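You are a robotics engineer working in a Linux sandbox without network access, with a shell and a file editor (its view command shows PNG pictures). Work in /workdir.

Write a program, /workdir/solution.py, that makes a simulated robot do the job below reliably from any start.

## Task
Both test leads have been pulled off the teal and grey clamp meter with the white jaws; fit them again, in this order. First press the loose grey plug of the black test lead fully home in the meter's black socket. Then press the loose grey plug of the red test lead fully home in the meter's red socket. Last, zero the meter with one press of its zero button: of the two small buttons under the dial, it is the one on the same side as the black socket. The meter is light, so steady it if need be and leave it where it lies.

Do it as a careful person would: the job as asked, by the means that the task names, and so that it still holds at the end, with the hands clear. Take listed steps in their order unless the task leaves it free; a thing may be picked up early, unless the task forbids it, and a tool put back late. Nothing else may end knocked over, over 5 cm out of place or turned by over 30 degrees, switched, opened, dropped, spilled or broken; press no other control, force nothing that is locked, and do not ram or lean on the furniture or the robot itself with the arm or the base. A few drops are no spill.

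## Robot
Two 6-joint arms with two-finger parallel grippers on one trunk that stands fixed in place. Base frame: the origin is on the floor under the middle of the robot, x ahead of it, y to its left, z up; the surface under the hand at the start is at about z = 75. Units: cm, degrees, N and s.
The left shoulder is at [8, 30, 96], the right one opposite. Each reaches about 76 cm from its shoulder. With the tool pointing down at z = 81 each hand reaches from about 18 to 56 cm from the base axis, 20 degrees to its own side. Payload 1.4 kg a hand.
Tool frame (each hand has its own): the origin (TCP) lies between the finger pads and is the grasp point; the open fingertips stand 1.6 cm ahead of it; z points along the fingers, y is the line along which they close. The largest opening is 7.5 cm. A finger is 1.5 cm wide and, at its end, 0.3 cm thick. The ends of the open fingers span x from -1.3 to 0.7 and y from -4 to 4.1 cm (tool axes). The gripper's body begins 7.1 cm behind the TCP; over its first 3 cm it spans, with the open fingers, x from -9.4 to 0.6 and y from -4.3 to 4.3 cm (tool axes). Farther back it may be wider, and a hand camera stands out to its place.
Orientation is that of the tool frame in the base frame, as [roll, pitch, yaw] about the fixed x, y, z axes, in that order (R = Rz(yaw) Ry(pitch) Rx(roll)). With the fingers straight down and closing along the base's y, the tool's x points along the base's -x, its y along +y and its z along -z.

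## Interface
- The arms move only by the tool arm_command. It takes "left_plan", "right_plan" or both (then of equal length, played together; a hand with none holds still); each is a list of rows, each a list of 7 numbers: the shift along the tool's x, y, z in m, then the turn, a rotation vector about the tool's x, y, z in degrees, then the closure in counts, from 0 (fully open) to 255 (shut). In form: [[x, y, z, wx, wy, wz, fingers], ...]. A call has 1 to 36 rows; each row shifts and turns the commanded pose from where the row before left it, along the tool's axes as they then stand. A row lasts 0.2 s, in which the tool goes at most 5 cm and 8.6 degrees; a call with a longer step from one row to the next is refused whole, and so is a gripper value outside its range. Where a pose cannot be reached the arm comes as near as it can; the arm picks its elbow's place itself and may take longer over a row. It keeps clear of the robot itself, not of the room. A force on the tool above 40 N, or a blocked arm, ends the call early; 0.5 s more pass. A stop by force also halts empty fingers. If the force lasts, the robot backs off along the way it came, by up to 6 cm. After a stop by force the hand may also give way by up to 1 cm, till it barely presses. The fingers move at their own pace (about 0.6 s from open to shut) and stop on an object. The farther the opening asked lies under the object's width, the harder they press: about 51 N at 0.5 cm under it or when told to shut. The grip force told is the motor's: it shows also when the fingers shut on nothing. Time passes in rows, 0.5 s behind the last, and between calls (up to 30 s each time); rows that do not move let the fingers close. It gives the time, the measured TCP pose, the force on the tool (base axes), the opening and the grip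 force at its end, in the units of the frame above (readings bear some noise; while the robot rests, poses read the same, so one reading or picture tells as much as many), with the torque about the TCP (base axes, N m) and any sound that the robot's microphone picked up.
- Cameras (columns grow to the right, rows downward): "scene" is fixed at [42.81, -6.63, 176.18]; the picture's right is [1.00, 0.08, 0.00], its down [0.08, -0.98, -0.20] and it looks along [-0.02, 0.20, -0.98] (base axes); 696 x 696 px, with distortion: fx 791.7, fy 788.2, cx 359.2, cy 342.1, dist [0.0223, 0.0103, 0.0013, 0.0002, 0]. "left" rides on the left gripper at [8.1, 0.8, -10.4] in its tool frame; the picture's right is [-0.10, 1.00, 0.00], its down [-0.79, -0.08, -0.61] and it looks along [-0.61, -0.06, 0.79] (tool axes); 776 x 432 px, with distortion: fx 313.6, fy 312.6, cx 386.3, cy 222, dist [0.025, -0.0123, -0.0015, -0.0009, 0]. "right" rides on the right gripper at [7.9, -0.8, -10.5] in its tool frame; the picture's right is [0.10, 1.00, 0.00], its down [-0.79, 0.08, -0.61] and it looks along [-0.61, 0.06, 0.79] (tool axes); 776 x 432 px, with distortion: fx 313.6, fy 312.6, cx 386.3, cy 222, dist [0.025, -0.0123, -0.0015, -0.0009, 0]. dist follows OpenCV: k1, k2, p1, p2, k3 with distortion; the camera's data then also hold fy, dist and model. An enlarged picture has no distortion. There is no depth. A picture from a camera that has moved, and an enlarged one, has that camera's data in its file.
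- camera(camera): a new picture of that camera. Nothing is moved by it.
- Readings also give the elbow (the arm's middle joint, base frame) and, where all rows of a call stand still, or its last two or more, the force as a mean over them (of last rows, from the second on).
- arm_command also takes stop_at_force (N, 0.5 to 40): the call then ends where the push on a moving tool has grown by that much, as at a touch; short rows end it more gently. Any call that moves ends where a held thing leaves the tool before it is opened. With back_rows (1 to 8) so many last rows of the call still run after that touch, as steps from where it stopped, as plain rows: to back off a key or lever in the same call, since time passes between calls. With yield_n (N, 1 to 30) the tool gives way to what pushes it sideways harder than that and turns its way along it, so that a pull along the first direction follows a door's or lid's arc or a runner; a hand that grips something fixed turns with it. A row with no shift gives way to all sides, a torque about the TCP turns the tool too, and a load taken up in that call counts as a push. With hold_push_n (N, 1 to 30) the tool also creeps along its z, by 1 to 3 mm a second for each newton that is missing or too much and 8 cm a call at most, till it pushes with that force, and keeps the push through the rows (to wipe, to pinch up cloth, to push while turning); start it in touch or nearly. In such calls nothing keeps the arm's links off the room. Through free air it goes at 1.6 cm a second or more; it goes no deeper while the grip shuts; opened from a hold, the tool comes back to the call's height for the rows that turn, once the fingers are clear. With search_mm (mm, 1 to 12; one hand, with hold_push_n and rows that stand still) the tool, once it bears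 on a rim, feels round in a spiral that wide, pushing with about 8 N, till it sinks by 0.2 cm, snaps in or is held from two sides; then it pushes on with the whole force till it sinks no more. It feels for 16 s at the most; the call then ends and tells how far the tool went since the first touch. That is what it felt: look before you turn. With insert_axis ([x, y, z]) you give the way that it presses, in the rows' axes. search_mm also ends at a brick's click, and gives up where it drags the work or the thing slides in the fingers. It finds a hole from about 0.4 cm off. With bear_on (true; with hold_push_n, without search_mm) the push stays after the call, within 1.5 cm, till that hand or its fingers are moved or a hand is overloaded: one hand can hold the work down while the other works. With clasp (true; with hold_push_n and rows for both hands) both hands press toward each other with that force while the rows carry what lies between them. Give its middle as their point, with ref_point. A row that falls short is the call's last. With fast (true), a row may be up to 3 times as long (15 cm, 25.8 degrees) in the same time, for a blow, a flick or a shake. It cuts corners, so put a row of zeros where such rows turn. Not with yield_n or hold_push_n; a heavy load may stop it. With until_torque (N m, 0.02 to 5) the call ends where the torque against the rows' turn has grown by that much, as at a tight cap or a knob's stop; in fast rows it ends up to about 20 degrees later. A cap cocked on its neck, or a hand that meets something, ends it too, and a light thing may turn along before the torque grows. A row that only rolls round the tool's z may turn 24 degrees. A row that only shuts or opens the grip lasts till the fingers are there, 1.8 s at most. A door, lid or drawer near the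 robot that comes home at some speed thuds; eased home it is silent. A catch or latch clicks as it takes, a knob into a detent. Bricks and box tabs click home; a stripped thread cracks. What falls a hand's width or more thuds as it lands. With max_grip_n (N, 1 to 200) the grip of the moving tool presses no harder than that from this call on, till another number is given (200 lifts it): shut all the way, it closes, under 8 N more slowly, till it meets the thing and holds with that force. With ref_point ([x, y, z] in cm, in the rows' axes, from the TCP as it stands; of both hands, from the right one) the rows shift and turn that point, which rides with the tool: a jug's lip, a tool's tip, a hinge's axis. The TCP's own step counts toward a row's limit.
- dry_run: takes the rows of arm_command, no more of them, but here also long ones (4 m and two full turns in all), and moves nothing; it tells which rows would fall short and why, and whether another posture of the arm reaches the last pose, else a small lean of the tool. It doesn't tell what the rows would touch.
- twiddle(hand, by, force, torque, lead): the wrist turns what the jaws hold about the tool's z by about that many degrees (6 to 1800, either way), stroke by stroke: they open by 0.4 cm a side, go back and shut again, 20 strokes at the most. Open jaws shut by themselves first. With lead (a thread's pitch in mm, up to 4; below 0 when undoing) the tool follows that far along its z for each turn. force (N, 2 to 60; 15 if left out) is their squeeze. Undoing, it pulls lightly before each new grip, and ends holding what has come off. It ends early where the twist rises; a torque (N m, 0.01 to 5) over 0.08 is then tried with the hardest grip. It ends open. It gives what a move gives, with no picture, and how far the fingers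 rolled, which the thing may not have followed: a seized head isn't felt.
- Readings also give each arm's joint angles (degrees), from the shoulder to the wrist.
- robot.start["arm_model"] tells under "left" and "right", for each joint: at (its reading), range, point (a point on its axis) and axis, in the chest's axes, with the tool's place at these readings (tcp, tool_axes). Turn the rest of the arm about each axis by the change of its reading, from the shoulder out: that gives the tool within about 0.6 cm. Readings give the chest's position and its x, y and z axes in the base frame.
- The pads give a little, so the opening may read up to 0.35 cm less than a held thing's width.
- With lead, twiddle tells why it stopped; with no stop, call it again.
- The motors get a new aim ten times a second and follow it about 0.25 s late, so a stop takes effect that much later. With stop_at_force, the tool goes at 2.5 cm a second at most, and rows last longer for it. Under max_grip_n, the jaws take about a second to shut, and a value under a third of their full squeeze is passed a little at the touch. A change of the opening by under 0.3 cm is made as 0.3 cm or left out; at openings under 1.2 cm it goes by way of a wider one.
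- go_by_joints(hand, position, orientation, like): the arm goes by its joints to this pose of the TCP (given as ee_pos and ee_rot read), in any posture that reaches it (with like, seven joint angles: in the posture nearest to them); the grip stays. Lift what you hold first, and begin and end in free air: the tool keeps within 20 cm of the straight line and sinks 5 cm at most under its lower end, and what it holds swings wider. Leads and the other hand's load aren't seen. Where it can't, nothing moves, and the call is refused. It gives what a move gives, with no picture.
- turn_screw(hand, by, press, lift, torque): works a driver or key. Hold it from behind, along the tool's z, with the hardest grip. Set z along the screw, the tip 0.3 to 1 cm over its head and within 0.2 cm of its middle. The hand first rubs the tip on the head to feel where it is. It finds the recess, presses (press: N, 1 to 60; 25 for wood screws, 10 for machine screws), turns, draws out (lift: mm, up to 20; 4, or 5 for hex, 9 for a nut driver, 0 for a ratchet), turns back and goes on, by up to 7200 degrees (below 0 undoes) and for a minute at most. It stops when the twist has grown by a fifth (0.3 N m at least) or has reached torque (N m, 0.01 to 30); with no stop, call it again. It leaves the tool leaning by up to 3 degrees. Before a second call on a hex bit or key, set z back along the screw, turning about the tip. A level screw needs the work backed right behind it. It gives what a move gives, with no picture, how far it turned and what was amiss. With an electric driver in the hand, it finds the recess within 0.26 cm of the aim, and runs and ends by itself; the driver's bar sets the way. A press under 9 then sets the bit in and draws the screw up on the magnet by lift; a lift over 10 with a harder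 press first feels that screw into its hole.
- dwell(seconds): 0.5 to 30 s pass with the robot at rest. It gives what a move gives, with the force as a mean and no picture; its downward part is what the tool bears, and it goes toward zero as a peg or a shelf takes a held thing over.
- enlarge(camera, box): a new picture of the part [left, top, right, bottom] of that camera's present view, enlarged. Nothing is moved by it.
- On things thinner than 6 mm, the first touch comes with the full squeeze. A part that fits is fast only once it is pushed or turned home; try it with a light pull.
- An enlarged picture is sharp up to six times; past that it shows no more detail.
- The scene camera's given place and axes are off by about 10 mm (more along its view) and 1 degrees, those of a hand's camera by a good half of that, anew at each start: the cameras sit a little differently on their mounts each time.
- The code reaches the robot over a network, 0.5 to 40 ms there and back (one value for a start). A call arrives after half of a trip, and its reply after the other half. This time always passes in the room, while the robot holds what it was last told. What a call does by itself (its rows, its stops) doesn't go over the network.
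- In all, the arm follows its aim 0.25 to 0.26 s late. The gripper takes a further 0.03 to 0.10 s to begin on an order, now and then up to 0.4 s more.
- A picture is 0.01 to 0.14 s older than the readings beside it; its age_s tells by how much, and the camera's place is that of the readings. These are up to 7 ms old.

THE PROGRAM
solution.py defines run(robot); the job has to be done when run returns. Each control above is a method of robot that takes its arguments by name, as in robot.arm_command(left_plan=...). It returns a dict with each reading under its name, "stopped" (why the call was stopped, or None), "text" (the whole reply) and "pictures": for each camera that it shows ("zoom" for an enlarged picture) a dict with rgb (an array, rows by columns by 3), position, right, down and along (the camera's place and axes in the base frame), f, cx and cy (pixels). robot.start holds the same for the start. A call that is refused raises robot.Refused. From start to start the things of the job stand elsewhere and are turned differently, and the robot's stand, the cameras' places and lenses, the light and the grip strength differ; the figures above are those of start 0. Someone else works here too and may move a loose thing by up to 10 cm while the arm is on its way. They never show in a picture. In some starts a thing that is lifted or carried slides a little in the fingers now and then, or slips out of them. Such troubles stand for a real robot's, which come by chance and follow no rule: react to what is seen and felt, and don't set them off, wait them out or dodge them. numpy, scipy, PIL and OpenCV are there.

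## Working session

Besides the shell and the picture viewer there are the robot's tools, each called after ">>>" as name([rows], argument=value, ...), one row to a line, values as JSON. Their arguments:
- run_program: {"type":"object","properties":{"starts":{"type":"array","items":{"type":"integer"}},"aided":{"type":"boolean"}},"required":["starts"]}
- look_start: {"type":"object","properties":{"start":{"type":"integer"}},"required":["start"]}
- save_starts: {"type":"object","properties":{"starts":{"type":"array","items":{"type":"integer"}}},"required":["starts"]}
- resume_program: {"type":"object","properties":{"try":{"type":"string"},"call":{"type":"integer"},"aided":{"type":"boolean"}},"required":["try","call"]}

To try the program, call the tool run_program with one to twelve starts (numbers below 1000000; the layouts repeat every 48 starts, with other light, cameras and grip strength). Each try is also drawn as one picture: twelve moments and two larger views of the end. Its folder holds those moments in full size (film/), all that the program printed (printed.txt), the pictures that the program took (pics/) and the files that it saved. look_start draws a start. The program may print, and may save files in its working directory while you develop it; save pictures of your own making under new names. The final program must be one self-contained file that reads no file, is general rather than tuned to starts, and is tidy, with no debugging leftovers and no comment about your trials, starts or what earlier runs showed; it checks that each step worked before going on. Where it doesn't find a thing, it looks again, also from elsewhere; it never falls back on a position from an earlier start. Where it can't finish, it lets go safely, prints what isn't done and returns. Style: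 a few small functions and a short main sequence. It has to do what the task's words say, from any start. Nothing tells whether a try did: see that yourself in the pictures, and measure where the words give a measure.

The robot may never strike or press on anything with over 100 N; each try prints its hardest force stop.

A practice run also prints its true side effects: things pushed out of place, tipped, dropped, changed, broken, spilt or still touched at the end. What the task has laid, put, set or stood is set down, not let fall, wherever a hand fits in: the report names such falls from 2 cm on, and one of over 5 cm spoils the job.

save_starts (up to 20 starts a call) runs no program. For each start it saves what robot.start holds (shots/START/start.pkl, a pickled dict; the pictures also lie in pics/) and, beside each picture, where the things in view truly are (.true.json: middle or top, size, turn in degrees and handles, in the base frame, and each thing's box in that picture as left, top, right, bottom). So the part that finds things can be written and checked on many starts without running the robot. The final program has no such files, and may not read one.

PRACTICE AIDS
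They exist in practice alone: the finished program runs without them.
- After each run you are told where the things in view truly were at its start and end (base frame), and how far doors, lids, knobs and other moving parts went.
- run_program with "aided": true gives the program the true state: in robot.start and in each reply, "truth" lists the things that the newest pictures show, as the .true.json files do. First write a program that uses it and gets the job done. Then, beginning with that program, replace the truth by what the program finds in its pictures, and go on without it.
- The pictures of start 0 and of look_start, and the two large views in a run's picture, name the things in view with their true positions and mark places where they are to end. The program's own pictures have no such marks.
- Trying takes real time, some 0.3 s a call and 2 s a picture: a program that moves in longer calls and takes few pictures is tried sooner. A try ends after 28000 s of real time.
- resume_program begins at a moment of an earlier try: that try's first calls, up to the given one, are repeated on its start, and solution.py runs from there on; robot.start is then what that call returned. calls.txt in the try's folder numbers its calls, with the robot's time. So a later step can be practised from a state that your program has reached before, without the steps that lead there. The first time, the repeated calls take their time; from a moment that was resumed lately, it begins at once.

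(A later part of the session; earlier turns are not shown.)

>>> run_program(starts=[192,194,201,207,211,217,237,236,233,228,212,197])

```text
start 192: the program ran to its end; ended at 458 s after 308 calls; force stops 0; side effects: none; picture: runs/037_start192/film.png
truly, at the start (base frame, cm): black meter plug middle [39.6, 15.1, 76.4], turned 6.0 degrees; clamp meter middle [64.2, -0.9, 76.9], turned -93.0 degrees; red meter plug middle [40.0, 8.5, 75.6], turned 89.0 degrees; meter zero button middle [57.8, 0.6, 78.6], slid to -0.0 (shut 0.0, open 0.1); needle post six middle [39.5, -35.5, 78.7], turned to 0.0 degrees (shut 0.0, open 25.0); needle post seven middle [38.1, -35.4, 78.7], turned to 0.0 degrees (shut 0.0, open 25.0); probe needle four middle [42.2, -35.4, 78.9], slid to 0.0 (shut 0.0, open 1.2); needle point three middle [44.6, -33.0, 78.8], turned to 0.2 degrees (shut 0.0, open -6.0); needle post five middle [40.9, -35.5, 78.7], turned to 0.0 degrees (shut 0.0, open 25.0); circuit board middle [43.6, -26.6, 78.6], turned 177.0 degrees; needle post four middle [42.4, -35.7, 78.7], turned to 0.0 degrees (shut 0.0, open 25.0); probe station middle [42.8, -30.5, 76.4], turned 176.0 degrees; board holder middle [43.6, -26.6, 77.9], turned 177.0 degrees; needle point two middle [45.9, -33.2, 78.8], turned to 0.2 degrees (shut 0.0, open -6.0); needle post three middle [43.9, -35.8, 78.7], turned to 0.0 degrees (shut 0.0, open 25.0); needle point one middle [46.9, -33.2, 78.8], turned to 0.2 degrees (shut 0.0, open -6.0)
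truly, at the end (base frame, cm): black meter plug middle [54.5, 2.1, 80.0], turned 54.0 degrees; clamp meter middle [64.0, -1.0, 77.0], turned -94.0 degrees; red meter plug middle [53.0, -2.9, 79.5], turned -96.0 degrees; meter zero button middle [57.7, 0.6, 78.5], slid to -0.0 (shut 0.0, open 0.1); probe needle seven middle [36.8, -39.1, 78.9], slid to 0.0 (shut 0.0, open 1.2); probe needle six middle [38.3, -39.5, 79.0], slid to 0.0 (shut 0.0, open 1.2); probe needle five middle [39.2, -39.4, 78.9], slid to 0.0 (shut 0.0, open 1.2); red test lead middle [35.2, -52.5, 75.9]; needle post seven middle [38.1, -35.4, 78.7], turned to 0.0 degrees (shut 0.0, open 25.0); probe needle three middle [42.0, -40.6, 79.0], slid to 0.0 (shut 0.0, open 0.4); needle post six middle [39.5, -35.5, 78.7], turned to 0.0 degrees (shut 0.0, open 25.0); test lead clip middle [43.6, -41.4, 79.7], turned 176.0 degrees; needle post five middle [40.9, -35.5, 78.7], turned to 0.0 degrees (shut 0.0, open 25.0); probe needle two middle [43.8, -40.6, 79.0], slid to 0.0 (shut 0.0, open 0.4); crocodile clip lever middle [41.7, -44.0, 75.7], turned to -0.0 degrees (shut 0.0, open 20.0); probe needle four middle [42.2, -35.4, 78.9], slid to 0.0 (shut 0.0, open 1.2)
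truly, parts that move: meter zero button slides from 0 (shut) to 1 (open) mm: -0 at the start, -0 to 0.9 on the way, -0 at the end; needle post six turns from 0 (shut) to 25 (open) degrees: 0 at the start, 0 to 0 on the way, 0 at the end; needle post seven turns from 0 (shut) to 25 (open) degrees: 0 at the start, 0 to 0 on the way, 0 at the end; probe needle four slides from 0 (shut) to 12 (open) mm: 0 at the start, 0 to 0 on the way, 0 at the end; needle point three turns from 0 (shut) to -6 (open) degrees: 0.2 at the start, 0.2 to 0.2 on the way, 0.2 at the end; needle post five turns from 0 (shut) to 25 (open) degrees: 0 at the start, 0 to 0 on the way, 0 at the end; needle post four turns from 0 (shut) to 25 (open) degrees: 0 at the start, 0 to 0 on the way, 0 at the end; needle point two turns from 0 (shut) to -6 (open) degrees: 0.2 at the start, 0.2 to 0.2 on the way, 0.2 at the end

start 194: the program ran to its end; ended at 293 s after 172 calls; force stops 1, the hardest at 40 N; side effects: none; picture: runs/037_start194/film.png
truly, at the start (base frame, cm): black meter plug middle [39.1, -2.8, 76.0], turned 10.0 degrees; clamp meter middle [55.7, -4.1, 76.7], turned -120.0 degrees; red meter plug middle [29.9, -10.5, 75.8], turned -127.0 degrees; meter zero button middle [50.7, 0.1, 78.4], slid to -0.0 (shut 0.0, open 0.1); circuit board middle [38.6, -31.6, 78.6], turned 177.0 degrees; board holder middle [38.6, -31.6, 77.9], turned 177.0 degrees; red hook-up wire middle [41.8, -23.6, 78.3]; black hook-up wire middle [42.0, -23.6, 78.0]; blue hook-up wire middle [41.3, -23.4, 78.1]; needle point three middle [39.6, -38.0, 78.8], turned to 0.2 degrees (shut 0.0, open -6.0); orange hook-up wire middle [42.5, -23.8, 77.7]; needle point two middle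 [40.9, -38.2, 78.8], turned to 0.2 degrees (shut 0.0, open -6.0); needle point one middle [41.9, -38.2, 78.8], turned to 0.2 degrees (shut 0.0, open -6.0); probe station middle [37.8, -35.5, 76.4], turned 176.0 degrees; teal hook-up wire middle [42.8, -23.9, 77.4]; channel one scope probe middle [47.8, -36.4, 78.6], turned 176.0 degrees
truly, at the end (base frame, cm): black meter plug middle [47.4, 4.2, 79.7], turned 64.0 degrees; clamp meter middle [54.8, -3.9, 76.5], turned -126.0 degrees; red meter plug middle [44.6, -0.1, 79.0], turned -115.0 degrees; meter zero button middle [50.2, 0.8, 78.1], slid to -0.0 (shut 0.0, open 0.1); probe needle seven middle [31.8, -44.1, 78.9], slid to 0.0 (shut 0.0, open 1.2); probe needle six middle [33.3, -44.5, 79.0], slid to 0.0 (shut 0.0, open 1.2); needle post seven middle [33.1, -40.4, 78.7], turned to 0.0 degrees (shut 0.0, open 25.0); probe needle five middle [34.2, -44.4, 78.9], slid to 0.0 (shut 0.0, open 1.2); needle post six middle [34.5, -40.5, 78.7], turned to 0.0 degrees (shut 0.0, open 25.0); needle post five middle [35.9, -40.5, 78.7], turned to 0.0 degrees (shut 0.0, open 25.0); probe needle three middle [37.0, -45.6, 79.0], slid to 0.0 (shut 0.0, open 0.4); probe needle four middle [37.2, -40.4, 78.9], slid to 0.0 (shut 0.0, open 1.2); test lead clip middle [38.6, -46.4, 79.7], turned 176.0 degrees; needle post four middle [37.4, -40.7, 78.7], turned to 0.0 degrees (shut 0.0, open 25.0); probe needle two middle [38.8, -45.6, 79.0], slid to 0.0 (shut 0.0, open 0.4); needle post three middle [38.9, -40.8, 78.7], turned to 0.0 degrees (shut 0.0, open 25.0)
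truly, parts that move: meter zero button slides from 0 (shut) to 1 (open) mm: -0 at the start, -0 to 0.7 on the way, -0 at the end; needle point three turns from 0 (shut) to -6 (open) degrees: 0.2 at the start, 0.2 to 0.2 on the way, 0.2 at the end; needle point two turns from 0 (shut) to -6 (open) degrees: 0.2 at the start, 0.2 to 0.2 on the way, 0.2 at the end; needle point one turns from 0 (shut) to -6 (open) degrees: 0.2 at the start, 0.2 to 0.2 on the way, 0.2 at the end; ribbon cable turns from 0 (shut) to 80 (open) degrees: -0 at the start, -0 to -0 on the way, -0 at the end; ribbon cable turns from 0 (shut) to 80 (open) degrees: -0.1 at the start, -0.1 to -0.1 on the way, -0.1 at the end; ribbon cable turns from 0 (shut) to 80 (open) degrees: 0.2 at the start, 0.2 to 0.2 on the way, 0.2 at the end; probe needle seven slides from 0 (shut) to 12 (open) mm: 0 at the start, 0 to 0 on the way, 0 at the end

start 201: the program ran to its end; ended at 271 s after 192 calls; force stops 0; side effects: none; picture: runs/037_start201/film.png
truly, at the start (base frame, cm): black meter plug middle [49.1, -2.0, 76.3], turned 113.0 degrees; clamp meter middle [71.3, -4.8, 76.5], turned -77.0 degrees; red meter plug middle [37.8, -8.7, 75.7], turned -126.0 degrees; meter zero button middle [64.8, -5.2, 78.1], slid to -0.0 (shut 0.0, open 0.1); circuit board middle [48.6, -31.6, 78.6], turned 177.0 degrees; board holder middle [48.6, -31.6, 77.9], turned 177.0 degrees; needle post seven middle [43.1, -40.4, 78.7], turned to 0.0 degrees (shut 0.0, open 25.0); needle post six middle [44.5, -40.5, 78.7], turned to 0.0 degrees (shut 0.0, open 25.0); probe station middle [47.8, -35.5, 76.4], turned 176.0 degrees; red test probe middle [43.1, -23.0, 75.6], turned -87.0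 degrees; needle post five middle [45.9, -40.5, 78.7], turned to 0.0 degrees (shut 0.0, open 25.0); probe needle four middle [47.2, -40.4, 78.9], slid to 0.0 (shut 0.0, open 1.2); needle point three middle [49.6, -38.0, 78.8], turned to 0.2 degrees (shut 0.0, open -6.0); needle post four middle [47.4, -40.7, 78.7], turned to 0.0 degrees (shut 0.0, open 25.0); black test probe middle [46.0, -21.7, 75.6], turned -85.0 degrees; probe needle seven middle [41.8, -44.1, 78.9], slid to 0.0 (shut 0.0, open 1.2)
truly, at the end (base frame, cm): black meter plug middle [60.2, -6.1, 79.7], turned 161.0 degrees; clamp meter middle [71.5, -4.7, 76.5], turned -77.0 degrees; red meter plug middle [60.3, -8.7, 79.0], turned -133.0 degrees; meter zero button middle [64.9, -5.1, 78.1], slid to -0.0 (shut 0.0, open 0.1); probe needle seven middle [41.8, -44.1, 78.9], slid to 0.0 (shut 0.0, open 1.2); probe needle six middle [43.3, -44.5, 79.0], slid to 0.0 (shut 0.0, open 1.2); needle post seven middle [43.1, -40.4, 78.7], turned to 0.0 degrees (shut 0.0, open 25.0); probe needle five middle [44.2, -44.4, 78.9], slid to 0.0 (shut 0.0, open 1.2); needle post six middle [44.5, -40.5, 78.7], turned to 0.0 degrees (shut 0.0, open 25.0); needle post five middle [45.9, -40.5, 78.7], turned to 0.0 degrees (shut 0.0, open 25.0); red test lead middle [40.2, -57.5, 75.9]; probe needle three middle [47.0, -45.6, 79.0], slid to 0.0 (shut 0.0, open 0.4); probe needle four middle [47.2, -40.4, 78.9], slid to 0.0 (shut 0.0, open 1.2); test lead clip middle [48.6, -46.4, 79.7], turned 176.0 degrees; needle post four middle [47.4, -40.7, 78.7], turned to 0.0 degrees (shut 0.0, open 25.0); probe needle two middle [48.8, -45.6, 79.0], slid to 0.0 (shut 0.0, open 0.4)
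truly, parts that move: meter zero button slides from 0 (shut) to 1 (open) mm: -0 at the start, -0 to 0.5 on the way, -0 at the end; needle post seven turns from 0 (shut) to 25 (open) degrees: 0 at the start, 0 to 0 on the way, 0 at the end; needle post six turns from 0 (shut) to 25 (open) degrees: 0 at the start, 0 to 0 on the way, 0 at the end; needle post five turns from 0 (shut) to 25 (open) degrees: 0 at the start, 0 to 0 on the way, 0 at the end; probe needle four slides from 0 (shut) to 12 (open) mm: 0 at the start, 0 to 0 on the way, 0 at the end; needle point three turns from 0 (shut) to -6 (open) degrees: 0.2 at the start, 0.2 to 0.2 on the way, 0.2 at the end; needle post four turns from 0 (shut) to 25 (open) degrees: 0 at the start, 0 to 0 on the way, 0 at the end; probe needle seven slides from 0 (shut) to 12 (open) mm: 0 at the start, 0 to 0 on the way, 0 at the end

start 207: the program ran to its end; ended at 287 s after 231 calls; force stops 0; side effects: none; picture: runs/037_start207/film.png
truly, at the start (base frame, cm): black meter plug middle [43.5, 16.4, 76.4], turned -140.0 degrees; clamp meter middle [71.6, -6.6, 76.8], turned -91.0 degrees; red meter plug middle [47.4, 2.3, 75.8], turned -2.0 degrees; meter zero button middle [65.1, -5.3, 78.3], slid to -0.0 (shut 0.0, open 0.1); circuit board middle [48.6, -31.6, 78.6], turned 177.0 degrees; board holder middle [48.6, -31.6, 77.9], turned 177.0 degrees; needle post seven middle [43.1, -40.4, 78.7], turned to 0.0 degrees (shut 0.0, open 25.0); red test probe middle [43.1, -23.0, 75.6], turned -87.0 degrees; probe station middle [47.8, -35.5, 76.4], turned 176.0 degrees; needle post six middle [44.5, -40.5, 78.7], turned to 0.0 degrees (shut 0.0, open 25.0); needle post five middle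 [45.9, -40.5, 78.7], turned to 0.0 degrees (shut 0.0, open 25.0); probe needle four middle [47.2, -40.4, 78.9], slid to 0.0 (shut 0.0, open 1.2); needle point three middle [49.6, -38.0, 78.8], turned to 0.2 degrees (shut 0.0, open -6.0); black test probe middle [46.0, -21.7, 75.6], turned -85.0 degrees; needle post four middle [47.4, -40.7, 78.7], turned to 0.0 degrees (shut 0.0, open 25.0); blue hook-up wire middle [51.3, -23.4, 78.1]
truly, at the end (base frame, cm): black meter plug middle [60.5, -5.2, 79.8], turned 162.0 degrees; clamp meter middle [71.8, -6.6, 76.8], turned -91.0 degrees; red meter plug middle [45.6, 1.5, 76.1], turned 13.0 degrees; meter zero button middle [65.3, -5.2, 78.3], slid to -0.0 (shut 0.0, open 0.1); black meter lead middle [40.4, -11.2, 73.6]; meter hold button middle [65.3, -7.4, 78.5], slid to -0.0 (shut 0.0, open 0.1); meter dial middle [68.3, -6.3, 78.7], turned to 35.0 degrees (shut 0.0, open 105.0); red meter lead middle [41.3, -15.9, 71.1]; debug adapter middle [56.6, -16.3, 76.4], turned -180.0 degrees; ribbon cable middle [56.4, -18.7, 76.4], turned to -0.1 degrees (shut 0.0, open 80.0); cartridge fuse middle [64.5, 10.0, 75.3], turned -11.0 degrees; black test probe middle [46.0, -21.7, 75.6], turned -85.0 degrees; ribbon cable middle [56.4, -20.4, 76.6], turned to -0.0 degrees (shut 0.0, open 80.0); red test probe middle [43.1, -23.0, 75.6], turned -87.0 degrees; blue hook-up wire middle [51.3, -23.4, 78.1]; red hook-up wire middle [51.8, -23.6, 78.3]
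truly, parts that move: meter zero button slides from 0 (shut) to 1 (open) mm: -0 at the start, -0 to -0 on the way, -0 at the end; needle post seven turns from 0 (shut) to 25 (open) degrees: 0 at the start, 0 to 0 on the way, 0 at the end; needle post six turns from 0 (shut) to 25 (open) degrees: 0 at the start, 0 to 0 on the way, 0 at the end; needle post five turns from 0 (shut) to 25 (open) degrees: 0 at the start, 0 to 0 on the way, 0 at the end; probe needle four slides from 0 (shut) to 12 (open) mm: 0 at the start, 0 to 0 on the way, 0 at the end; needle point three turns from 0 (shut) to -6 (open) degrees: 0.2 at the start, 0.2 to 0.2 on the way, 0.2 at the end; needle post four turns from 0 (shut) to 25 (open) degrees: 0 at the start, 0 to 0 on the way, 0 at the end; probe needle seven slides from 0 (shut) to 12 (open) mm: 0 at the start, 0 to 0 on the way, 0 at the end

start 211: the program ran to its end; ended at 278 s after 139 calls; force stops 0; side effects: none; picture: runs/037_start211/film.png
truly, at the start (base frame, cm): black meter plug middle [29.7, 5.1, 75.6], turned -158.0 degrees; clamp meter middle [60.0, 0.4, 76.5], turned -91.0 degrees; red meter plug middle [41.7, -10.9, 75.6], turned 80.0 degrees; meter zero button middle [53.6, 1.6, 78.1], slid to -0.0 (shut 0.0, open 0.1); circuit board middle [43.6, -31.6, 78.6], turned 177.0 degrees; board holder middle [43.6, -31.6, 77.9], turned 177.0 degrees; probe station middle [42.8, -35.5, 76.4], turned 176.0 degrees; needle point three middle [44.6, -38.0, 78.8], turned to 0.2 degrees (shut 0.0, open -6.0); red hook-up wire middle [46.8, -23.6, 78.3]; blue hook-up wire middle [46.3, -23.4, 78.1]; needle point two middle [45.9, -38.2, 78.8], turned to 0.2 degrees (shut 0.0, open -6.0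); black hook-up wire middle [47.0, -23.6, 78.0]; probe needle four middle [42.2, -40.4, 78.9], slid to 0.0 (shut 0.0, open 1.2); needle post six middle [39.5, -40.5, 78.7], turned to 0.0 degrees (shut 0.0, open 25.0); needle post seven middle [38.1, -40.4, 78.7], turned to 0.0 degrees (shut 0.0, open 25.0); needle post five middle [40.9, -40.5, 78.7], turned to 0.0 degrees (shut 0.0, open 25.0)
truly, at the end (base frame, cm): black meter plug middle [51.3, 0.9, 79.7], turned -55.0 degrees; clamp meter middle [60.0, 0.4, 76.5], turned -91.0 degrees; red meter plug middle [48.4, 0.2, 79.0], turned -177.0 degrees; meter zero button middle [53.6, 1.7, 78.1], slid to -0.0 (shut 0.0, open 0.1); probe needle seven middle [36.8, -44.1, 78.9], slid to 0.0 (shut 0.0, open 1.2); probe needle six middle [38.3, -44.5, 79.0], slid to 0.0 (shut 0.0, open 1.2); needle post seven middle [38.1, -40.4, 78.7], turned to 0.0 degrees (shut 0.0, open 25.0); probe needle five middle [39.2, -44.4, 78.9], slid to 0.0 (shut 0.0, open 1.2); needle post six middle [39.5, -40.5, 78.7], turned to 0.0 degrees (shut 0.0, open 25.0); needle post five middle [40.9, -40.5, 78.7], turned to 0.0 degrees (shut 0.0, open 25.0); probe needle three middle [42.0, -45.6, 79.0], slid to 0.0 (shut 0.0, open 0.4); probe needle four middle [42.2, -40.4, 78.9], slid to 0.0 (shut 0.0, open 1.2); needle post four middle [42.4, -40.7, 78.7], turned to 0.0 degrees (shut 0.0, open 25.0); test lead clip middle [43.6, -46.4, 79.7], turned 176.0 degrees; probe needle two middle [43.8, -45.6, 79.0], slid to 0.0 (shut 0.0, open 0.4); red test lead middle [35.2, -57.5, 75.9]
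truly, parts that move: meter zero button slides from 0 (shut) to 1 (open) mm: -0 at the start, -0 to 0.9 on the way, -0 at the end; needle point three turns from 0 (shut) to -6 (open) degrees: 0.2 at the start, 0.2 to 0.2 on the way, 0.2 at the end; needle point two turns from 0 (shut) to -6 (open) degrees: 0.2 at the start, 0.2 to 0.2 on the way, 0.2 at the end; probe needle four slides from 0 (shut) to 12 (open) mm: 0 at the start, 0 to 0 on the way, 0 at the end; needle post six turns from 0 (shut) to 25 (open) degrees: 0 at the start, 0 to 0 on the way, 0 at the end; needle post seven turns from 0 (shut) to 25 (open) degrees: 0 at the start, 0 to 0 on the way, 0 at the end; needle post five turns from 0 (shut) to 25 (open) degrees: 0 at the start, 0 to 0 on the way, 0 at the end; ribbon cable turns from 0 (shut) to 80 (open) degrees: -0 at the start, -0 to -0 on the way, -0 at the end

start 217: the program ran to its end; ended at 248 s after 153 calls; force stops 0; side effects: none; picture: runs/037_start217/film.png
truly, at the start (base frame, cm): black meter plug middle [45.2, 1.8, 76.2], turned 26.0 degrees; clamp meter middle [54.6, -4.0, 76.5], turned -90.0 degrees; red meter plug middle [39.4, -14.9, 75.7], turned 23.0 degrees; meter zero button middle [48.2, -2.9, 78.1], slid to -0.0 (shut 0.0, open 0.1); red hook-up wire middle [41.8, -28.6, 78.2]; blue hook-up wire middle [41.4, -28.4, 77.9]; black hook-up wire middle [42.0, -28.7, 78.0]; orange hook-up wire middle [42.5, -28.8, 77.7]; teal hook-up wire middle [42.8, -28.9, 77.4]; circuit board middle [38.6, -36.6, 78.6], turned 177.0 degrees; board holder middle [38.6, -36.6, 77.9], turned 177.0 degrees; ribbon cable middle [47.2, -27.6, 77.0], turned to 0.2 degrees (shut 0.0, open 80.0); black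 test probe middle [36.0, -26.7, 75.6], turned -85.0 degrees; ribbon cable middle [46.4, -25.4, 76.6], turned to -0.0 degrees (shut 0.0, open 80.0); red test probe middle [33.1, -28.0, 75.6], turned -87.0 degrees; ribbon cable middle [49.7, -29.2, 77.1], turned to -0.1 degrees (shut 0.0, open 80.0)
truly, at the end (base frame, cm): black meter plug middle [44.8, -1.7, 79.7], turned 59.0 degrees; clamp meter middle [54.5, -4.1, 76.5], turned -90.0 degrees; red meter plug middle [44.6, -7.0, 79.0], turned -63.0 degrees; meter zero button middle [48.1, -2.9, 78.1], slid to -0.0 (shut 0.0, open 0.1); probe needle seven middle [31.8, -49.1, 78.9], slid to 0.0 (shut 0.0, open 1.2); needle post seven middle [33.1, -45.4, 78.7], turned to 0.0 degrees (shut 0.0, open 25.0); probe needle six middle [33.3, -49.5, 79.0], slid to 0.0 (shut 0.0, open 1.2); needle post six middle [34.5, -45.5, 78.7], turned to 0.0 degrees (shut 0.0, open 25.0); probe needle five middle [34.2, -49.4, 78.9], slid to 0.0 (shut 0.0, open 1.2); needle post five middle [35.9, -45.5, 78.7], turned to 0.0 degrees (shut 0.0, open 25.0); probe needle four middle [37.2, -45.4, 78.9], slid to 0.0 (shut 0.0, open 1.2); needle post four middle [37.4, -45.7, 78.7], turned to 0.0 degrees (shut 0.0, open 25.0); probe needle three middle [37.0, -50.6, 79.0], slid to 0.0 (shut 0.0, open 0.4); needle post three middle [38.9, -45.8, 78.7], turned to 0.0 degrees (shut 0.0, open 25.0); test lead clip middle [38.6, -51.4, 79.7], turned 176.0 degrees; needle point three middle [39.6, -43.0, 78.8], turned to 0.2 degrees (shut 0.0, open -6.0)
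truly, parts that move: meter zero button slides from 0 (shut) to 1 (open) mm: -0 at the start, -0 to 0.6 on the way, -0 at the end; ribbon cable turns from 0 (shut) to 80 (open) degrees: 0.2 at the start, 0.2 to 0.2 on the way, 0.2 at the end; ribbon cable turns from 0 (shut) to 80 (open) degrees: -0 at the start, -0.1 to -0 on the way, -0 at the end; ribbon cable turns from 0 (shut) to 80 (open) degrees: -0.1 at the start, -0.1 to -0.1 on the way, -0.1 at the end; ribbon cable turns from 0 (shut) to 80 (open) degrees: -0.1 at the start, -0.2 to -0.1 on the way, -0.1 at the end; probe needle seven slides from 0 (shut) to 12 (open) mm: 0 at the start, 0 to 0 on the way, 0 at the end; needle post seven turns from 0 (shut) to 25 (open) degrees: 0 at the start, 0 to 0 on the way, 0 at the end; probe needle six slides from 0 (shut) to 12 (open) mm: 0 at the start, 0 to 0 on the way, 0 at the end

start 237: the program ran to its end; ended at 734 s after 288 calls; force stops 0; side effects: none; picture: runs/037_start237/film.png
truly, at the start (base frame, cm): black meter plug middle [35.3, -8.4, 76.4], turned -15.0 degrees; clamp meter middle [55.5, 2.3, 76.6], turned 3.0 degrees; red meter plug middle [48.4, -19.2, 75.7], turned -58.0 degrees; meter zero button middle [54.7, -4.2, 78.4], slid to -0.0 (shut 0.0, open 0.1); red test probe middle [43.1, -28.0, 75.6], turned -87.0 degrees; black test probe middle [46.0, -26.7, 75.6], turned -85.0 degrees; circuit board middle [48.6, -36.6, 78.6], turned 177.0 degrees; board holder middle [48.6, -36.6, 77.9], turned 177.0 degrees; blue hook-up wire middle [51.3, -28.4, 78.1]; red hook-up wire middle [51.8, -28.6, 78.3]; black hook-up wire middle [52.0, -28.6, 78.0]; orange hook-up wire middle [52.5, -28.8, 77.7]; teal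 hook-up wire middle [52.8, -28.9, 77.4]; probe station middle [47.8, -40.5, 76.4], turned 176.0 degrees; black meter lead middle [39.7, -23.9, 71.9]; needle post seven middle [43.1, -45.4, 78.7], turned to 0.0 degrees (shut 0.0, open 25.0)
truly, at the end (base frame, cm): black meter plug middle [60.5, -8.6, 76.5], turned 128.0 degrees; clamp meter middle [53.5, 2.2, 76.6], turned 5.0 degrees; red meter plug middle [37.7, -11.9, 75.6], turned -35.0 degrees; meter zero button middle [53.1, -4.3, 78.4], slid to -0.0 (shut 0.0, open 0.1); black meter lead middle [41.1, -21.2, 72.1]; meter dial middle [53.9, -1.2, 78.7], turned to 35.0 degrees (shut 0.0, open 105.0); meter hold button middle [55.2, -4.1, 78.4], slid to -0.0 (shut 0.0, open 0.1); clamp jaw trigger middle [50.1, 4.9, 76.6], turned to -0.0 degrees (shut 0.0, open 18.0); black test probe middle [46.0, -26.7, 75.6], turned -85.0 degrees; red test probe middle [43.1, -28.0, 75.6], turned -87.0 degrees; debug adapter middle [56.6, -21.3, 76.4], turned -180.0 degrees; blue hook-up wire middle [51.3, -28.4, 78.1]; red hook-up wire middle [51.8, -28.6, 78.3]; black hook-up wire middle [52.0, -28.6, 78.0]; ribbon cable middle [56.4, -23.7, 76.4], turned to -0.1 degrees (shut 0.0, open 80.0); orange hook-up wire middle [52.5, -28.8, 77.7]
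truly, parts that move: meter zero button slides from 0 (shut) to 1 (open) mm: -0 at the start, -0 to -0 on the way, -0 at the end; needle post seven turns from 0 (shut) to 25 (open) degrees: 0 at the start, 0 to 0 on the way, 0 at the end; ribbon cable turns from 0 (shut) to 80 (open) degrees: -0.1 at the start, -0.1 to -0.1 on the way, -0.1 at the end; probe needle seven slides from 0 (shut) to 12 (open) mm: 0 at the start, 0 to 0 on the way, 0 at the end; probe needle six slides from 0 (shut) to 12 (open) mm: 0 at the start, 0 to 0 on the way, 0 at the end; needle post six turns from 0 (shut) to 25 (open) degrees: 0 at the start, 0 to 0 on the way, 0 at the end; probe needle five slides from 0 (shut) to 12 (open) mm: 0 at the start, 0 to 0 on the way, 0 at the end; needle post five turns from 0 (shut) to 25 (open) degrees: 0 at the start, 0 to 0 on the way, 0 at the end

start 236: the program ran to its end; ended at 193 s after 131 calls; force stops 0; side effects: none; picture: runs/037_start236/film.png
truly, at the start (base frame, cm): black meter plug middle [41.5, 6.8, 76.4], turned -70.0 degrees; clamp meter middle [56.9, 2.4, 76.7], turned -2.0 degrees; red meter plug middle [45.7, -8.1, 75.7], turned -114.0 degrees; meter zero button middle [55.6, -3.9, 78.5], slid to -0.0 (shut 0.0, open 0.1); red test probe middle [43.1, -28.0, 75.6], turned -87.0 degrees; black test probe middle [46.0, -26.7, 75.6], turned -85.0 degrees; circuit board middle [48.6, -36.6, 78.6], turned 177.0 degrees; board holder middle [48.6, -36.6, 77.9], turned 177.0 degrees; blue hook-up wire middle [51.3, -28.4, 78.1]; red hook-up wire middle [51.8, -28.6, 78.3]; black hook-up wire middle [52.0, -28.6, 78.0]; orange hook-up wire middle [52.5, -28.8, 77.7]; teal hook-up wire middle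 [52.8, -28.9, 77.4]; probe station middle [47.8, -40.5, 76.4], turned 176.0 degrees; needle post seven middle [43.1, -45.4, 78.7], turned to 0.0 degrees (shut 0.0, open 25.0); needle post six middle [44.5, -45.5, 78.7], turned to 0.0 degrees (shut 0.0, open 25.0)
truly, at the end (base frame, cm): black meter plug middle [53.6, -8.1, 80.1], turned -144.0 degrees; clamp meter middle [56.5, 2.8, 76.7], turned -7.0 degrees; red meter plug middle [56.1, -8.9, 79.4], turned -76.0 degrees; meter zero button middle [54.6, -3.4, 78.5], slid to -0.0 (shut 0.0, open 0.1); probe needle seven middle [41.8, -49.1, 78.9], slid to 0.0 (shut 0.0, open 1.2); needle post seven middle [43.1, -45.4, 78.7], turned to 0.0 degrees (shut 0.0, open 25.0); probe needle six middle [43.3, -49.5, 79.0], slid to 0.0 (shut 0.0, open 1.2); probe needle five middle [44.2, -49.4, 78.9], slid to 0.0 (shut 0.0, open 1.2); probe needle four middle [47.2, -45.4, 78.9], slid to 0.0 (shut 0.0, open 1.2); probe needle three middle [47.0, -50.6, 79.0], slid to 0.0 (shut 0.0, open 0.4); test lead clip middle [48.6, -51.4, 79.7], turned 176.0 degrees; probe needle two middle [48.8, -50.6, 79.0], slid to 0.0 (shut 0.0, open 0.4); probe station middle [47.8, -40.5, 76.4], turned 176.0 degrees; needle point three middle [49.6, -43.0, 78.8], turned to 0.2 degrees (shut 0.0, open -6.0); leather desk pad middle [41.5, 59.8, 75.1], turned 180.0 degrees; red test lead middle [40.2, -62.5, 75.9]
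truly, parts that move: meter zero button slides from 0 (shut) to 1 (open) mm: -0 at the start, -0 to 0.6 on the way, -0 at the end; needle post seven turns from 0 (shut) to 25 (open) degrees: 0 at the start, 0 to 0 on the way, 0 at the end; needle post six turns from 0 (shut) to 25 (open) degrees: 0 at the start, 0 to 0 on the way, 0 at the end; ribbon cable turns from 0 (shut) to 80 (open) degrees: -0.1 at the start, -0.1 to -0.1 on the way, -0.1 at the end; probe needle seven slides from 0 (shut) to 12 (open) mm: 0 at the start, 0 to 0 on the way, 0 at the end; probe needle six slides from 0 (shut) to 12 (open) mm: 0 at the start, 0 to 0 on the way, 0 at the end; probe needle five slides from 0 (shut) to 12 (open) mm: 0 at the start, 0 to 0 on the way, 0 at the end; needle post five turns from 0 (shut) to 25 (open) degrees: 0 at the start, 0 to 0 on the way, 0 at the end

start 233: the program ran to its end; ended at 703 s after 393 calls; force stops 0; side effects: meter red plug is still touched; picture: runs/037_start233/film.png
truly, at the start (base frame, cm): black meter plug middle [49.8, 5.1, 76.4], turned -157.0 degrees; clamp meter middle [47.4, -4.4, 76.5], turned 88.0 degrees; red meter plug middle [35.2, -13.0, 75.7], turned 152.0 degrees; meter zero button middle [53.8, -5.7, 78.1], slid to -0.0 (shut 0.0, open 0.1); circuit board middle [43.6, -31.6, 78.6], turned 177.0 degrees; board holder middle [43.6, -31.6, 77.9], turned 177.0 degrees; probe station middle [42.8, -35.5, 76.4], turned 176.0 degrees; needle point three middle [44.6, -38.0, 78.8], turned to 0.2 degrees (shut 0.0, open -6.0); red hook-up wire middle [46.8, -23.6, 78.3]; blue hook-up wire middle [46.3, -23.4, 78.1]; needle point two middle [45.9, -38.2, 78.8], turned to 0.2 degrees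 (shut 0.0, open -6.0); black hook-up wire middle [47.0, -23.6, 78.0]; probe needle four middle [42.2, -40.4, 78.9], slid to 0.0 (shut 0.0, open 1.2); needle post six middle [39.5, -40.5, 78.7], turned to 0.0 degrees (shut 0.0, open 25.0); needle post seven middle [38.1, -40.4, 78.7], turned to 0.0 degrees (shut 0.0, open 25.0); needle post five middle [40.9, -40.5, 78.7], turned to 0.0 degrees (shut 0.0, open 25.0)
truly, at the end (base frame, cm): black meter plug middle [58.5, -6.6, 79.7], turned -46.0 degrees; clamp meter middle [47.4, -4.6, 76.5], turned 87.0 degrees; red meter plug middle [39.4, 9.7, 87.9], turned -14.0 degrees; meter zero button middle [53.8, -6.0, 78.1], slid to -0.0 (shut 0.0, open 0.1); meter dial middle [50.8, -4.7, 78.5], turned to 35.0 degrees (shut 0.0, open 105.0); clamp jaw trigger middle [44.2, -7.6, 76.5], turned to -0.0 degrees (shut 0.0, open 18.0); meter hold button middle [53.9, -3.8, 78.1], slid to -0.0 (shut 0.0, open 0.1); cartridge fuse middle [59.5, 10.0, 75.3], turned -11.0 degrees; cartridge fuse middle [59.5, 15.0, 75.3], turned -11.0 degrees; usb stick middle [63.9, 5.9, 75.4], turned -110.0 degrees; black meter lead middle [35.3, -11.4, 70.7]; leather desk pad middle [36.5, 64.8, 75.1], turned 180.0 degrees; debug adapter middle [51.6, -16.3, 76.4], turned -180.0 degrees; ribbon cable middle [51.4, -18.7, 76.4], turned to -0.1 degrees (shut 0.0, open 80.0); rechargeable battery middle [70.0, 9.5, 76.0], turned 90.0 degrees; rechargeable battery middle [70.0, 13.5, 76.0], turned 90.0 degrees
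truly, parts that move: meter zero button slides from 0 (shut) to 1 (open) mm: -0 at the start, -0 to -0 on the way, -0 at the end; needle point three turns from 0 (shut) to -6 (open) degrees: 0.2 at the start, 0.2 to 0.2 on the way, 0.2 at the end; needle point two turns from 0 (shut) to -6 (open) degrees: 0.2 at the start, 0.2 to 0.2 on the way, 0.2 at the end; probe needle four slides from 0 (shut) to 12 (open) mm: 0 at the start, 0 to 0 on the way, 0 at the end; needle post six turns from 0 (shut) to 25 (open) degrees: 0 at the start, 0 to 0 on the way, 0 at the end; needle post seven turns from 0 (shut) to 25 (open) degrees: 0 at the start, 0 to 0 on the way, 0 at the end; needle post five turns from 0 (shut) to 25 (open) degrees: 0 at the start, 0 to 0 on the way, 0 at the end; clamp jaw trigger turns from 0 (shut) to 18 (open) degrees: -0 at the start, -0 to -0 on the way, -0 at the end

start 228: the program ran to its end; ended at 296 s after 192 calls; force stops 0; side effects: none; picture: runs/037_start228/film.png
truly, at the start (base frame, cm): black meter plug middle [43.5, -5.8, 76.1], turned -28.0 degrees; clamp meter middle [51.5, 5.3, 76.5], turned 1.0 degrees; red meter plug middle [31.4, -7.8, 75.6], turned 173.0 degrees; meter zero button middle [50.4, -1.2, 78.1], slid to -0.0 (shut 0.0, open 0.1); red hook-up wire middle [46.8, -28.6, 78.3]; blue hook-up wire middle [46.3, -28.4, 78.1]; circuit board middle [43.6, -36.6, 78.6], turned 177.0 degrees; black hook-up wire middle [47.0, -28.6, 78.0]; board holder middle [43.6, -36.6, 77.9], turned 177.0 degrees; orange hook-up wire middle [47.5, -28.8, 77.7]; red test probe middle [38.1, -28.0, 75.6], turned -87.0 degrees; black test probe middle [41.0, -26.7, 75.6], turned -85.0 degrees;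 teal hook-up wire middle [47.8, -28.9, 77.4]; probe station middle [42.8, -40.5, 76.4], turned 176.0 degrees; needle point three middle [44.6, -43.0, 78.8], turned to 0.2 degrees (shut 0.0, open -6.0); ribbon cable middle [52.2, -27.6, 77.0], turned to 0.1 degrees (shut 0.0, open 80.0)
truly, at the end (base frame, cm): black meter plug middle [44.7, -5.2, 79.7], turned -150.0 degrees; clamp meter middle [49.7, 5.0, 76.5], turned -19.0 degrees; red meter plug middle [47.2, -6.6, 79.0], turned -75.0 degrees; meter zero button middle [46.5, -0.8, 78.1], slid to -0.0 (shut 0.0, open 0.1); probe needle seven middle [36.8, -49.1, 78.9], slid to 0.0 (shut 0.0, open 1.2); needle post seven middle [38.1, -45.4, 78.7], turned to 0.0 degrees (shut 0.0, open 25.0); probe needle six middle [38.3, -49.5, 79.0], slid to 0.0 (shut 0.0, open 1.2); probe needle five middle [39.2, -49.4, 78.9], slid to 0.0 (shut 0.0, open 1.2); needle post six middle [39.5, -45.5, 78.7], turned to 0.0 degrees (shut 0.0, open 25.0); needle post five middle [40.9, -45.5, 78.7], turned to 0.0 degrees (shut 0.0, open 25.0); probe needle four middle [42.2, -45.4, 78.9], slid to 0.0 (shut 0.0, open 1.2); probe needle three middle [42.0, -50.6, 79.0], slid to 0.0 (shut 0.0, open 0.4); needle post four middle [42.4, -45.7, 78.7], turned to 0.0 degrees (shut 0.0, open 25.0); test lead clip middle [43.6, -51.4, 79.7], turned 176.0 degrees; needle post three middle [43.9, -45.8, 78.7], turned to 0.0 degrees (shut 0.0, open 25.0); probe needle two middle [43.8, -50.6, 79.0], slid to 0.0 (shut 0.0, open 0.4)
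truly, parts that move: meter zero button slides from 0 (shut) to 1 (open) mm: -0 at the start, -0 to 0.8 on the way, -0 at the end; needle point three turns from 0 (shut) to -6 (open) degrees: 0.2 at the start, 0.2 to 0.2 on the way, 0.2 at the end; ribbon cable turns from 0 (shut) to 80 (open) degrees: 0.1 at the start, -0.1 to 0.1 on the way, -0.1 at the end; ribbon cable turns from 0 (shut) to 80 (open) degrees: -0.1 at the start, -0.1 to -0.1 on the way, -0.1 at the end; ribbon cable turns from 0 (shut) to 80 (open) degrees: -0 at the start, -0 to -0 on the way, -0 at the end; probe needle seven slides from 0 (shut) to 12 (open) mm: 0 at the start, 0 to 0 on the way, 0 at the end; needle post seven turns from 0 (shut) to 25 (open) degrees: 0 at the start, 0 to 0 on the way, 0 at the end; probe needle six slides from 0 (shut) to 12 (open) mm: 0 at the start, 0 to 0 on the way, 0 at the end

start 212: the program ran to its end; ended at 700 s after 463 calls; force stops 0; side effects: meter red lead is still touched; picture: runs/037_start212/film.png
truly, at the start (base frame, cm): black meter plug middle [42.1, 2.8, 75.9], turned 59.0 degrees; clamp meter middle [70.5, -11.0, 76.5], turned -110.0 degrees; red meter plug middle [46.5, -5.4, 75.6], turned -18.0 degrees; meter zero button middle [64.9, -7.7, 78.1], slid to -0.0 (shut 0.0, open 0.1); red hook-up wire middle [46.8, -28.6, 78.3]; blue hook-up wire middle [46.3, -28.4, 78.0]; circuit board middle [43.6, -36.6, 78.6], turned 177.0 degrees; black hook-up wire middle [47.0, -28.6, 78.0]; board holder middle [43.6, -36.6, 77.9], turned 177.0 degrees; red test probe middle [38.1, -28.0, 75.6], turned -87.0 degrees; orange hook-up wire middle [47.5, -28.8, 77.7]; black test probe middle [41.0, -26.7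, 75.6], turned -85.0 degrees; teal hook-up wire middle [47.8, -28.9, 77.4]; probe station middle [42.8, -40.5, 76.4], turned 176.0 degrees; needle point three middle [44.6, -43.0, 78.8], turned to 0.2 degrees (shut 0.0, open -6.0); ribbon cable middle [52.2, -27.6, 77.0], turned to 0.3 degrees (shut 0.0, open 80.0)
truly, at the end (base frame, cm): black meter plug middle [62.7, -4.5, 79.7], turned 36.0 degrees; clamp meter middle [70.8, -10.5, 76.5], turned -113.0 degrees; red meter plug middle [59.8, -9.0, 79.0], turned -109.0 degrees; meter zero button middle [65.3, -7.0, 78.1], slid to -0.0 (shut 0.0, open 0.1); meter hold button middle [64.4, -9.0, 78.1], slid to -0.0 (shut 0.0, open 0.1); meter dial middle [67.6, -9.2, 78.5], turned to 34.3 degrees (shut 0.0, open 105.0); usb stick middle [63.9, 0.9, 75.4], turned -110.0 degrees; clamp jaw trigger middle [74.8, -8.7, 76.5], turned to -0.0 degrees (shut 0.0, open 18.0); rechargeable battery middle [70.0, 4.5, 76.0], turned 90.0 degrees; cartridge fuse middle [59.5, 5.0, 75.3], turned -11.0 degrees; small usb plug middle [62.2, -22.7, 76.0], turned -73.0 degrees; battery tray middle [70.0, 7.5, 75.4], turned -180.0 degrees; rechargeable battery middle [70.0, 8.5, 76.0], turned 90.0 degrees; cartridge fuse middle [59.5, 10.0, 75.3], turned -11.0 degrees; rechargeable battery middle [70.0, 10.5, 76.0], turned 90.0 degrees; braided usb cable middle [73.1, -24.4, 75.5]
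truly, parts that move: meter zero button slides from 0 (shut) to 1 (open) mm: -0 at the start, -0 to -0 on the way, -0 at the end; needle point three turns from 0 (shut) to -6 (open) degrees: 0.2 at the start, 0.2 to 0.2 on the way, 0.2 at the end; ribbon cable turns from 0 (shut) to 80 (open) degrees: 0.3 at the start, -0.4 to 3.6 on the way, 3.2 at the end; probe needle seven slides from 0 (shut) to 12 (open) mm: 0 at the start, 0 to 0 on the way, 0 at the end; needle post seven turns from 0 (shut) to 25 (open) degrees: 0 at the start, 0 to 0 on the way, 0 at the end; probe needle six slides from 0 (shut) to 12 (open) mm: 0 at the start, 0 to 0 on the way, 0 at the end; needle post six turns from 0 (shut) to 25 (open) degrees: 0 at the start, 0 to 0 on the way, 0 at the end; probe needle five slides from 0 (shut) to 12 (open) mm: 0 at the start, 0 to 0 on the way, 0 at the end

start 197: the program ran to its end; ended at 629 s after 323 calls; force stops 0; side effects: none; picture: runs/037_start197/film.png
truly, at the start (base frame, cm): black meter plug middle [51.2, 16.4, 76.4], turned 159.0 degrees; clamp meter middle [70.1, 0.7, 76.8], turned -65.0 degrees; red meter plug middle [32.7, -2.7, 75.7], turned -162.0 degrees; meter zero button middle [63.8, -0.9, 78.5], slid to -0.0 (shut 0.0, open 0.1); needle post six middle [39.5, -35.5, 78.7], turned to 0.0 degrees (shut 0.0, open 25.0); probe needle four middle [42.2, -35.4, 78.9], slid to 0.0 (shut 0.0, open 1.2); needle post seven middle [38.1, -35.4, 78.7], turned to 0.0 degrees (shut 0.0, open 25.0); needle post five middle [40.9, -35.5, 78.7], turned to 0.0 degrees (shut 0.0, open 25.0); needle point three middle [44.6, -33.0, 78.8], turned to 0.2 degrees (shut 0.0, open -6.0); needle post four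 middle [42.4, -35.7, 78.7], turned to 0.0 degrees (shut 0.0, open 25.0); circuit board middle [43.6, -26.6, 78.6], turned 177.0 degrees; probe station middle [42.8, -30.5, 76.4], turned 176.0 degrees; needle point two middle [45.9, -33.2, 78.8], turned to 0.2 degrees (shut 0.0, open -6.0); needle post three middle [43.9, -35.8, 78.7], turned to 0.0 degrees (shut 0.0, open 25.0); board holder middle [43.6, -26.6, 77.9], turned 177.0 degrees; needle point one middle [46.9, -33.2, 78.8], turned to 0.2 degrees (shut 0.0, open -6.0)
truly, at the end (base frame, cm): black meter plug middle [59.3, -1.4, 79.9], turned 129.0 degrees; clamp meter middle [70.1, 0.9, 76.8], turned -66.0 degrees; red meter plug middle [59.9, -5.0, 79.5], turned -123.0 degrees; meter zero button middle [63.7, -0.6, 78.4], slid to -0.0 (shut 0.0, open 0.1); probe needle seven middle [36.8, -39.1, 78.9], slid to 0.0 (shut 0.0, open 1.2); probe needle six middle [38.3, -39.5, 79.0], slid to 0.0 (shut 0.0, open 1.2); probe needle five middle [39.2, -39.4, 78.9], slid to 0.0 (shut 0.0, open 1.2); needle post seven middle [38.1, -35.4, 78.7], turned to 0.0 degrees (shut 0.0, open 25.0); red test lead middle [35.2, -52.5, 75.9]; needle post six middle [39.5, -35.5, 78.7], turned to 0.0 degrees (shut 0.0, open 25.0); probe needle three middle [42.0, -40.6, 79.0], slid to 0.0 (shut 0.0, open 0.4); test lead clip middle [43.6, -41.4, 79.7], turned 176.0 degrees; needle post five middle [40.9, -35.5, 78.7], turned to 0.0 degrees (shut 0.0, open 25.0); probe needle two middle [43.8, -40.6, 79.0], slid to 0.0 (shut 0.0, open 0.4); probe needle four middle [42.2, -35.4, 78.9], slid to 0.0 (shut 0.0, open 1.2); crocodile clip lever middle [41.7, -44.0, 75.7], turned to -0.0 degrees (shut 0.0, open 20.0)
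truly, parts that move: meter zero button slides from 0 (shut) to 1 (open) mm: -0 at the start, -0 to 0.3 on the way, -0 at the end; needle post six turns from 0 (shut) to 25 (open) degrees: 0 at the start, 0 to 0 on the way, 0 at the end; probe needle four slides from 0 (shut) to 12 (open) mm: 0 at the start, 0 to 0 on the way, 0 at the end; needle post seven turns from 0 (shut) to 25 (open) degrees: 0 at the start, 0 to 0 on the way, 0 at the end; needle post five turns from 0 (shut) to 25 (open) degrees: 0 at the start, 0 to 0 on the way, 0 at the end; needle point three turns from 0 (shut) to -6 (open) degrees: 0.2 at the start, 0.2 to 0.2 on the way, 0.2 at the end; needle post four turns from 0 (shut) to 25 (open) degrees: 0 at the start, 0 to 0 on the way, 0 at the end; needle point two turns from 0 (shut) to -6 (open) degrees: 0.2 at the start, 0.2 to 0.2 on the way, 0.2 at the end
```

```bash
cd /workdir; ls runs | tail -20; for s in 192 194 197 201 207 211 212 217 228 233 236 237; do echo $s $(grep -c 'HEARD.*click' runs/037_start$s/log.txt); done; wc -l dev/p*.py
```

```text
033_start141
033_start143
033_start99
034_start137
035_start137
036_start22
036_start4
036_start9
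037_start192
037_start194
037_start197
037_start201
037_start207
037_start211
037_start212
037_start217
037_start228
037_start233
037_start236
037_start237
192 2
194 1
197 1
201 1
207 0
211 1
212 6
217 1
228 1
233 0
236 1
237 0
  100 dev/p1_geom.py
   57 dev/p2_shapes.py
  434 dev/p3_vision.py
  251 dev/p4_arm.py
  388 dev/p5_plan.py
  456 dev/p6_job.py
 1686 total
```

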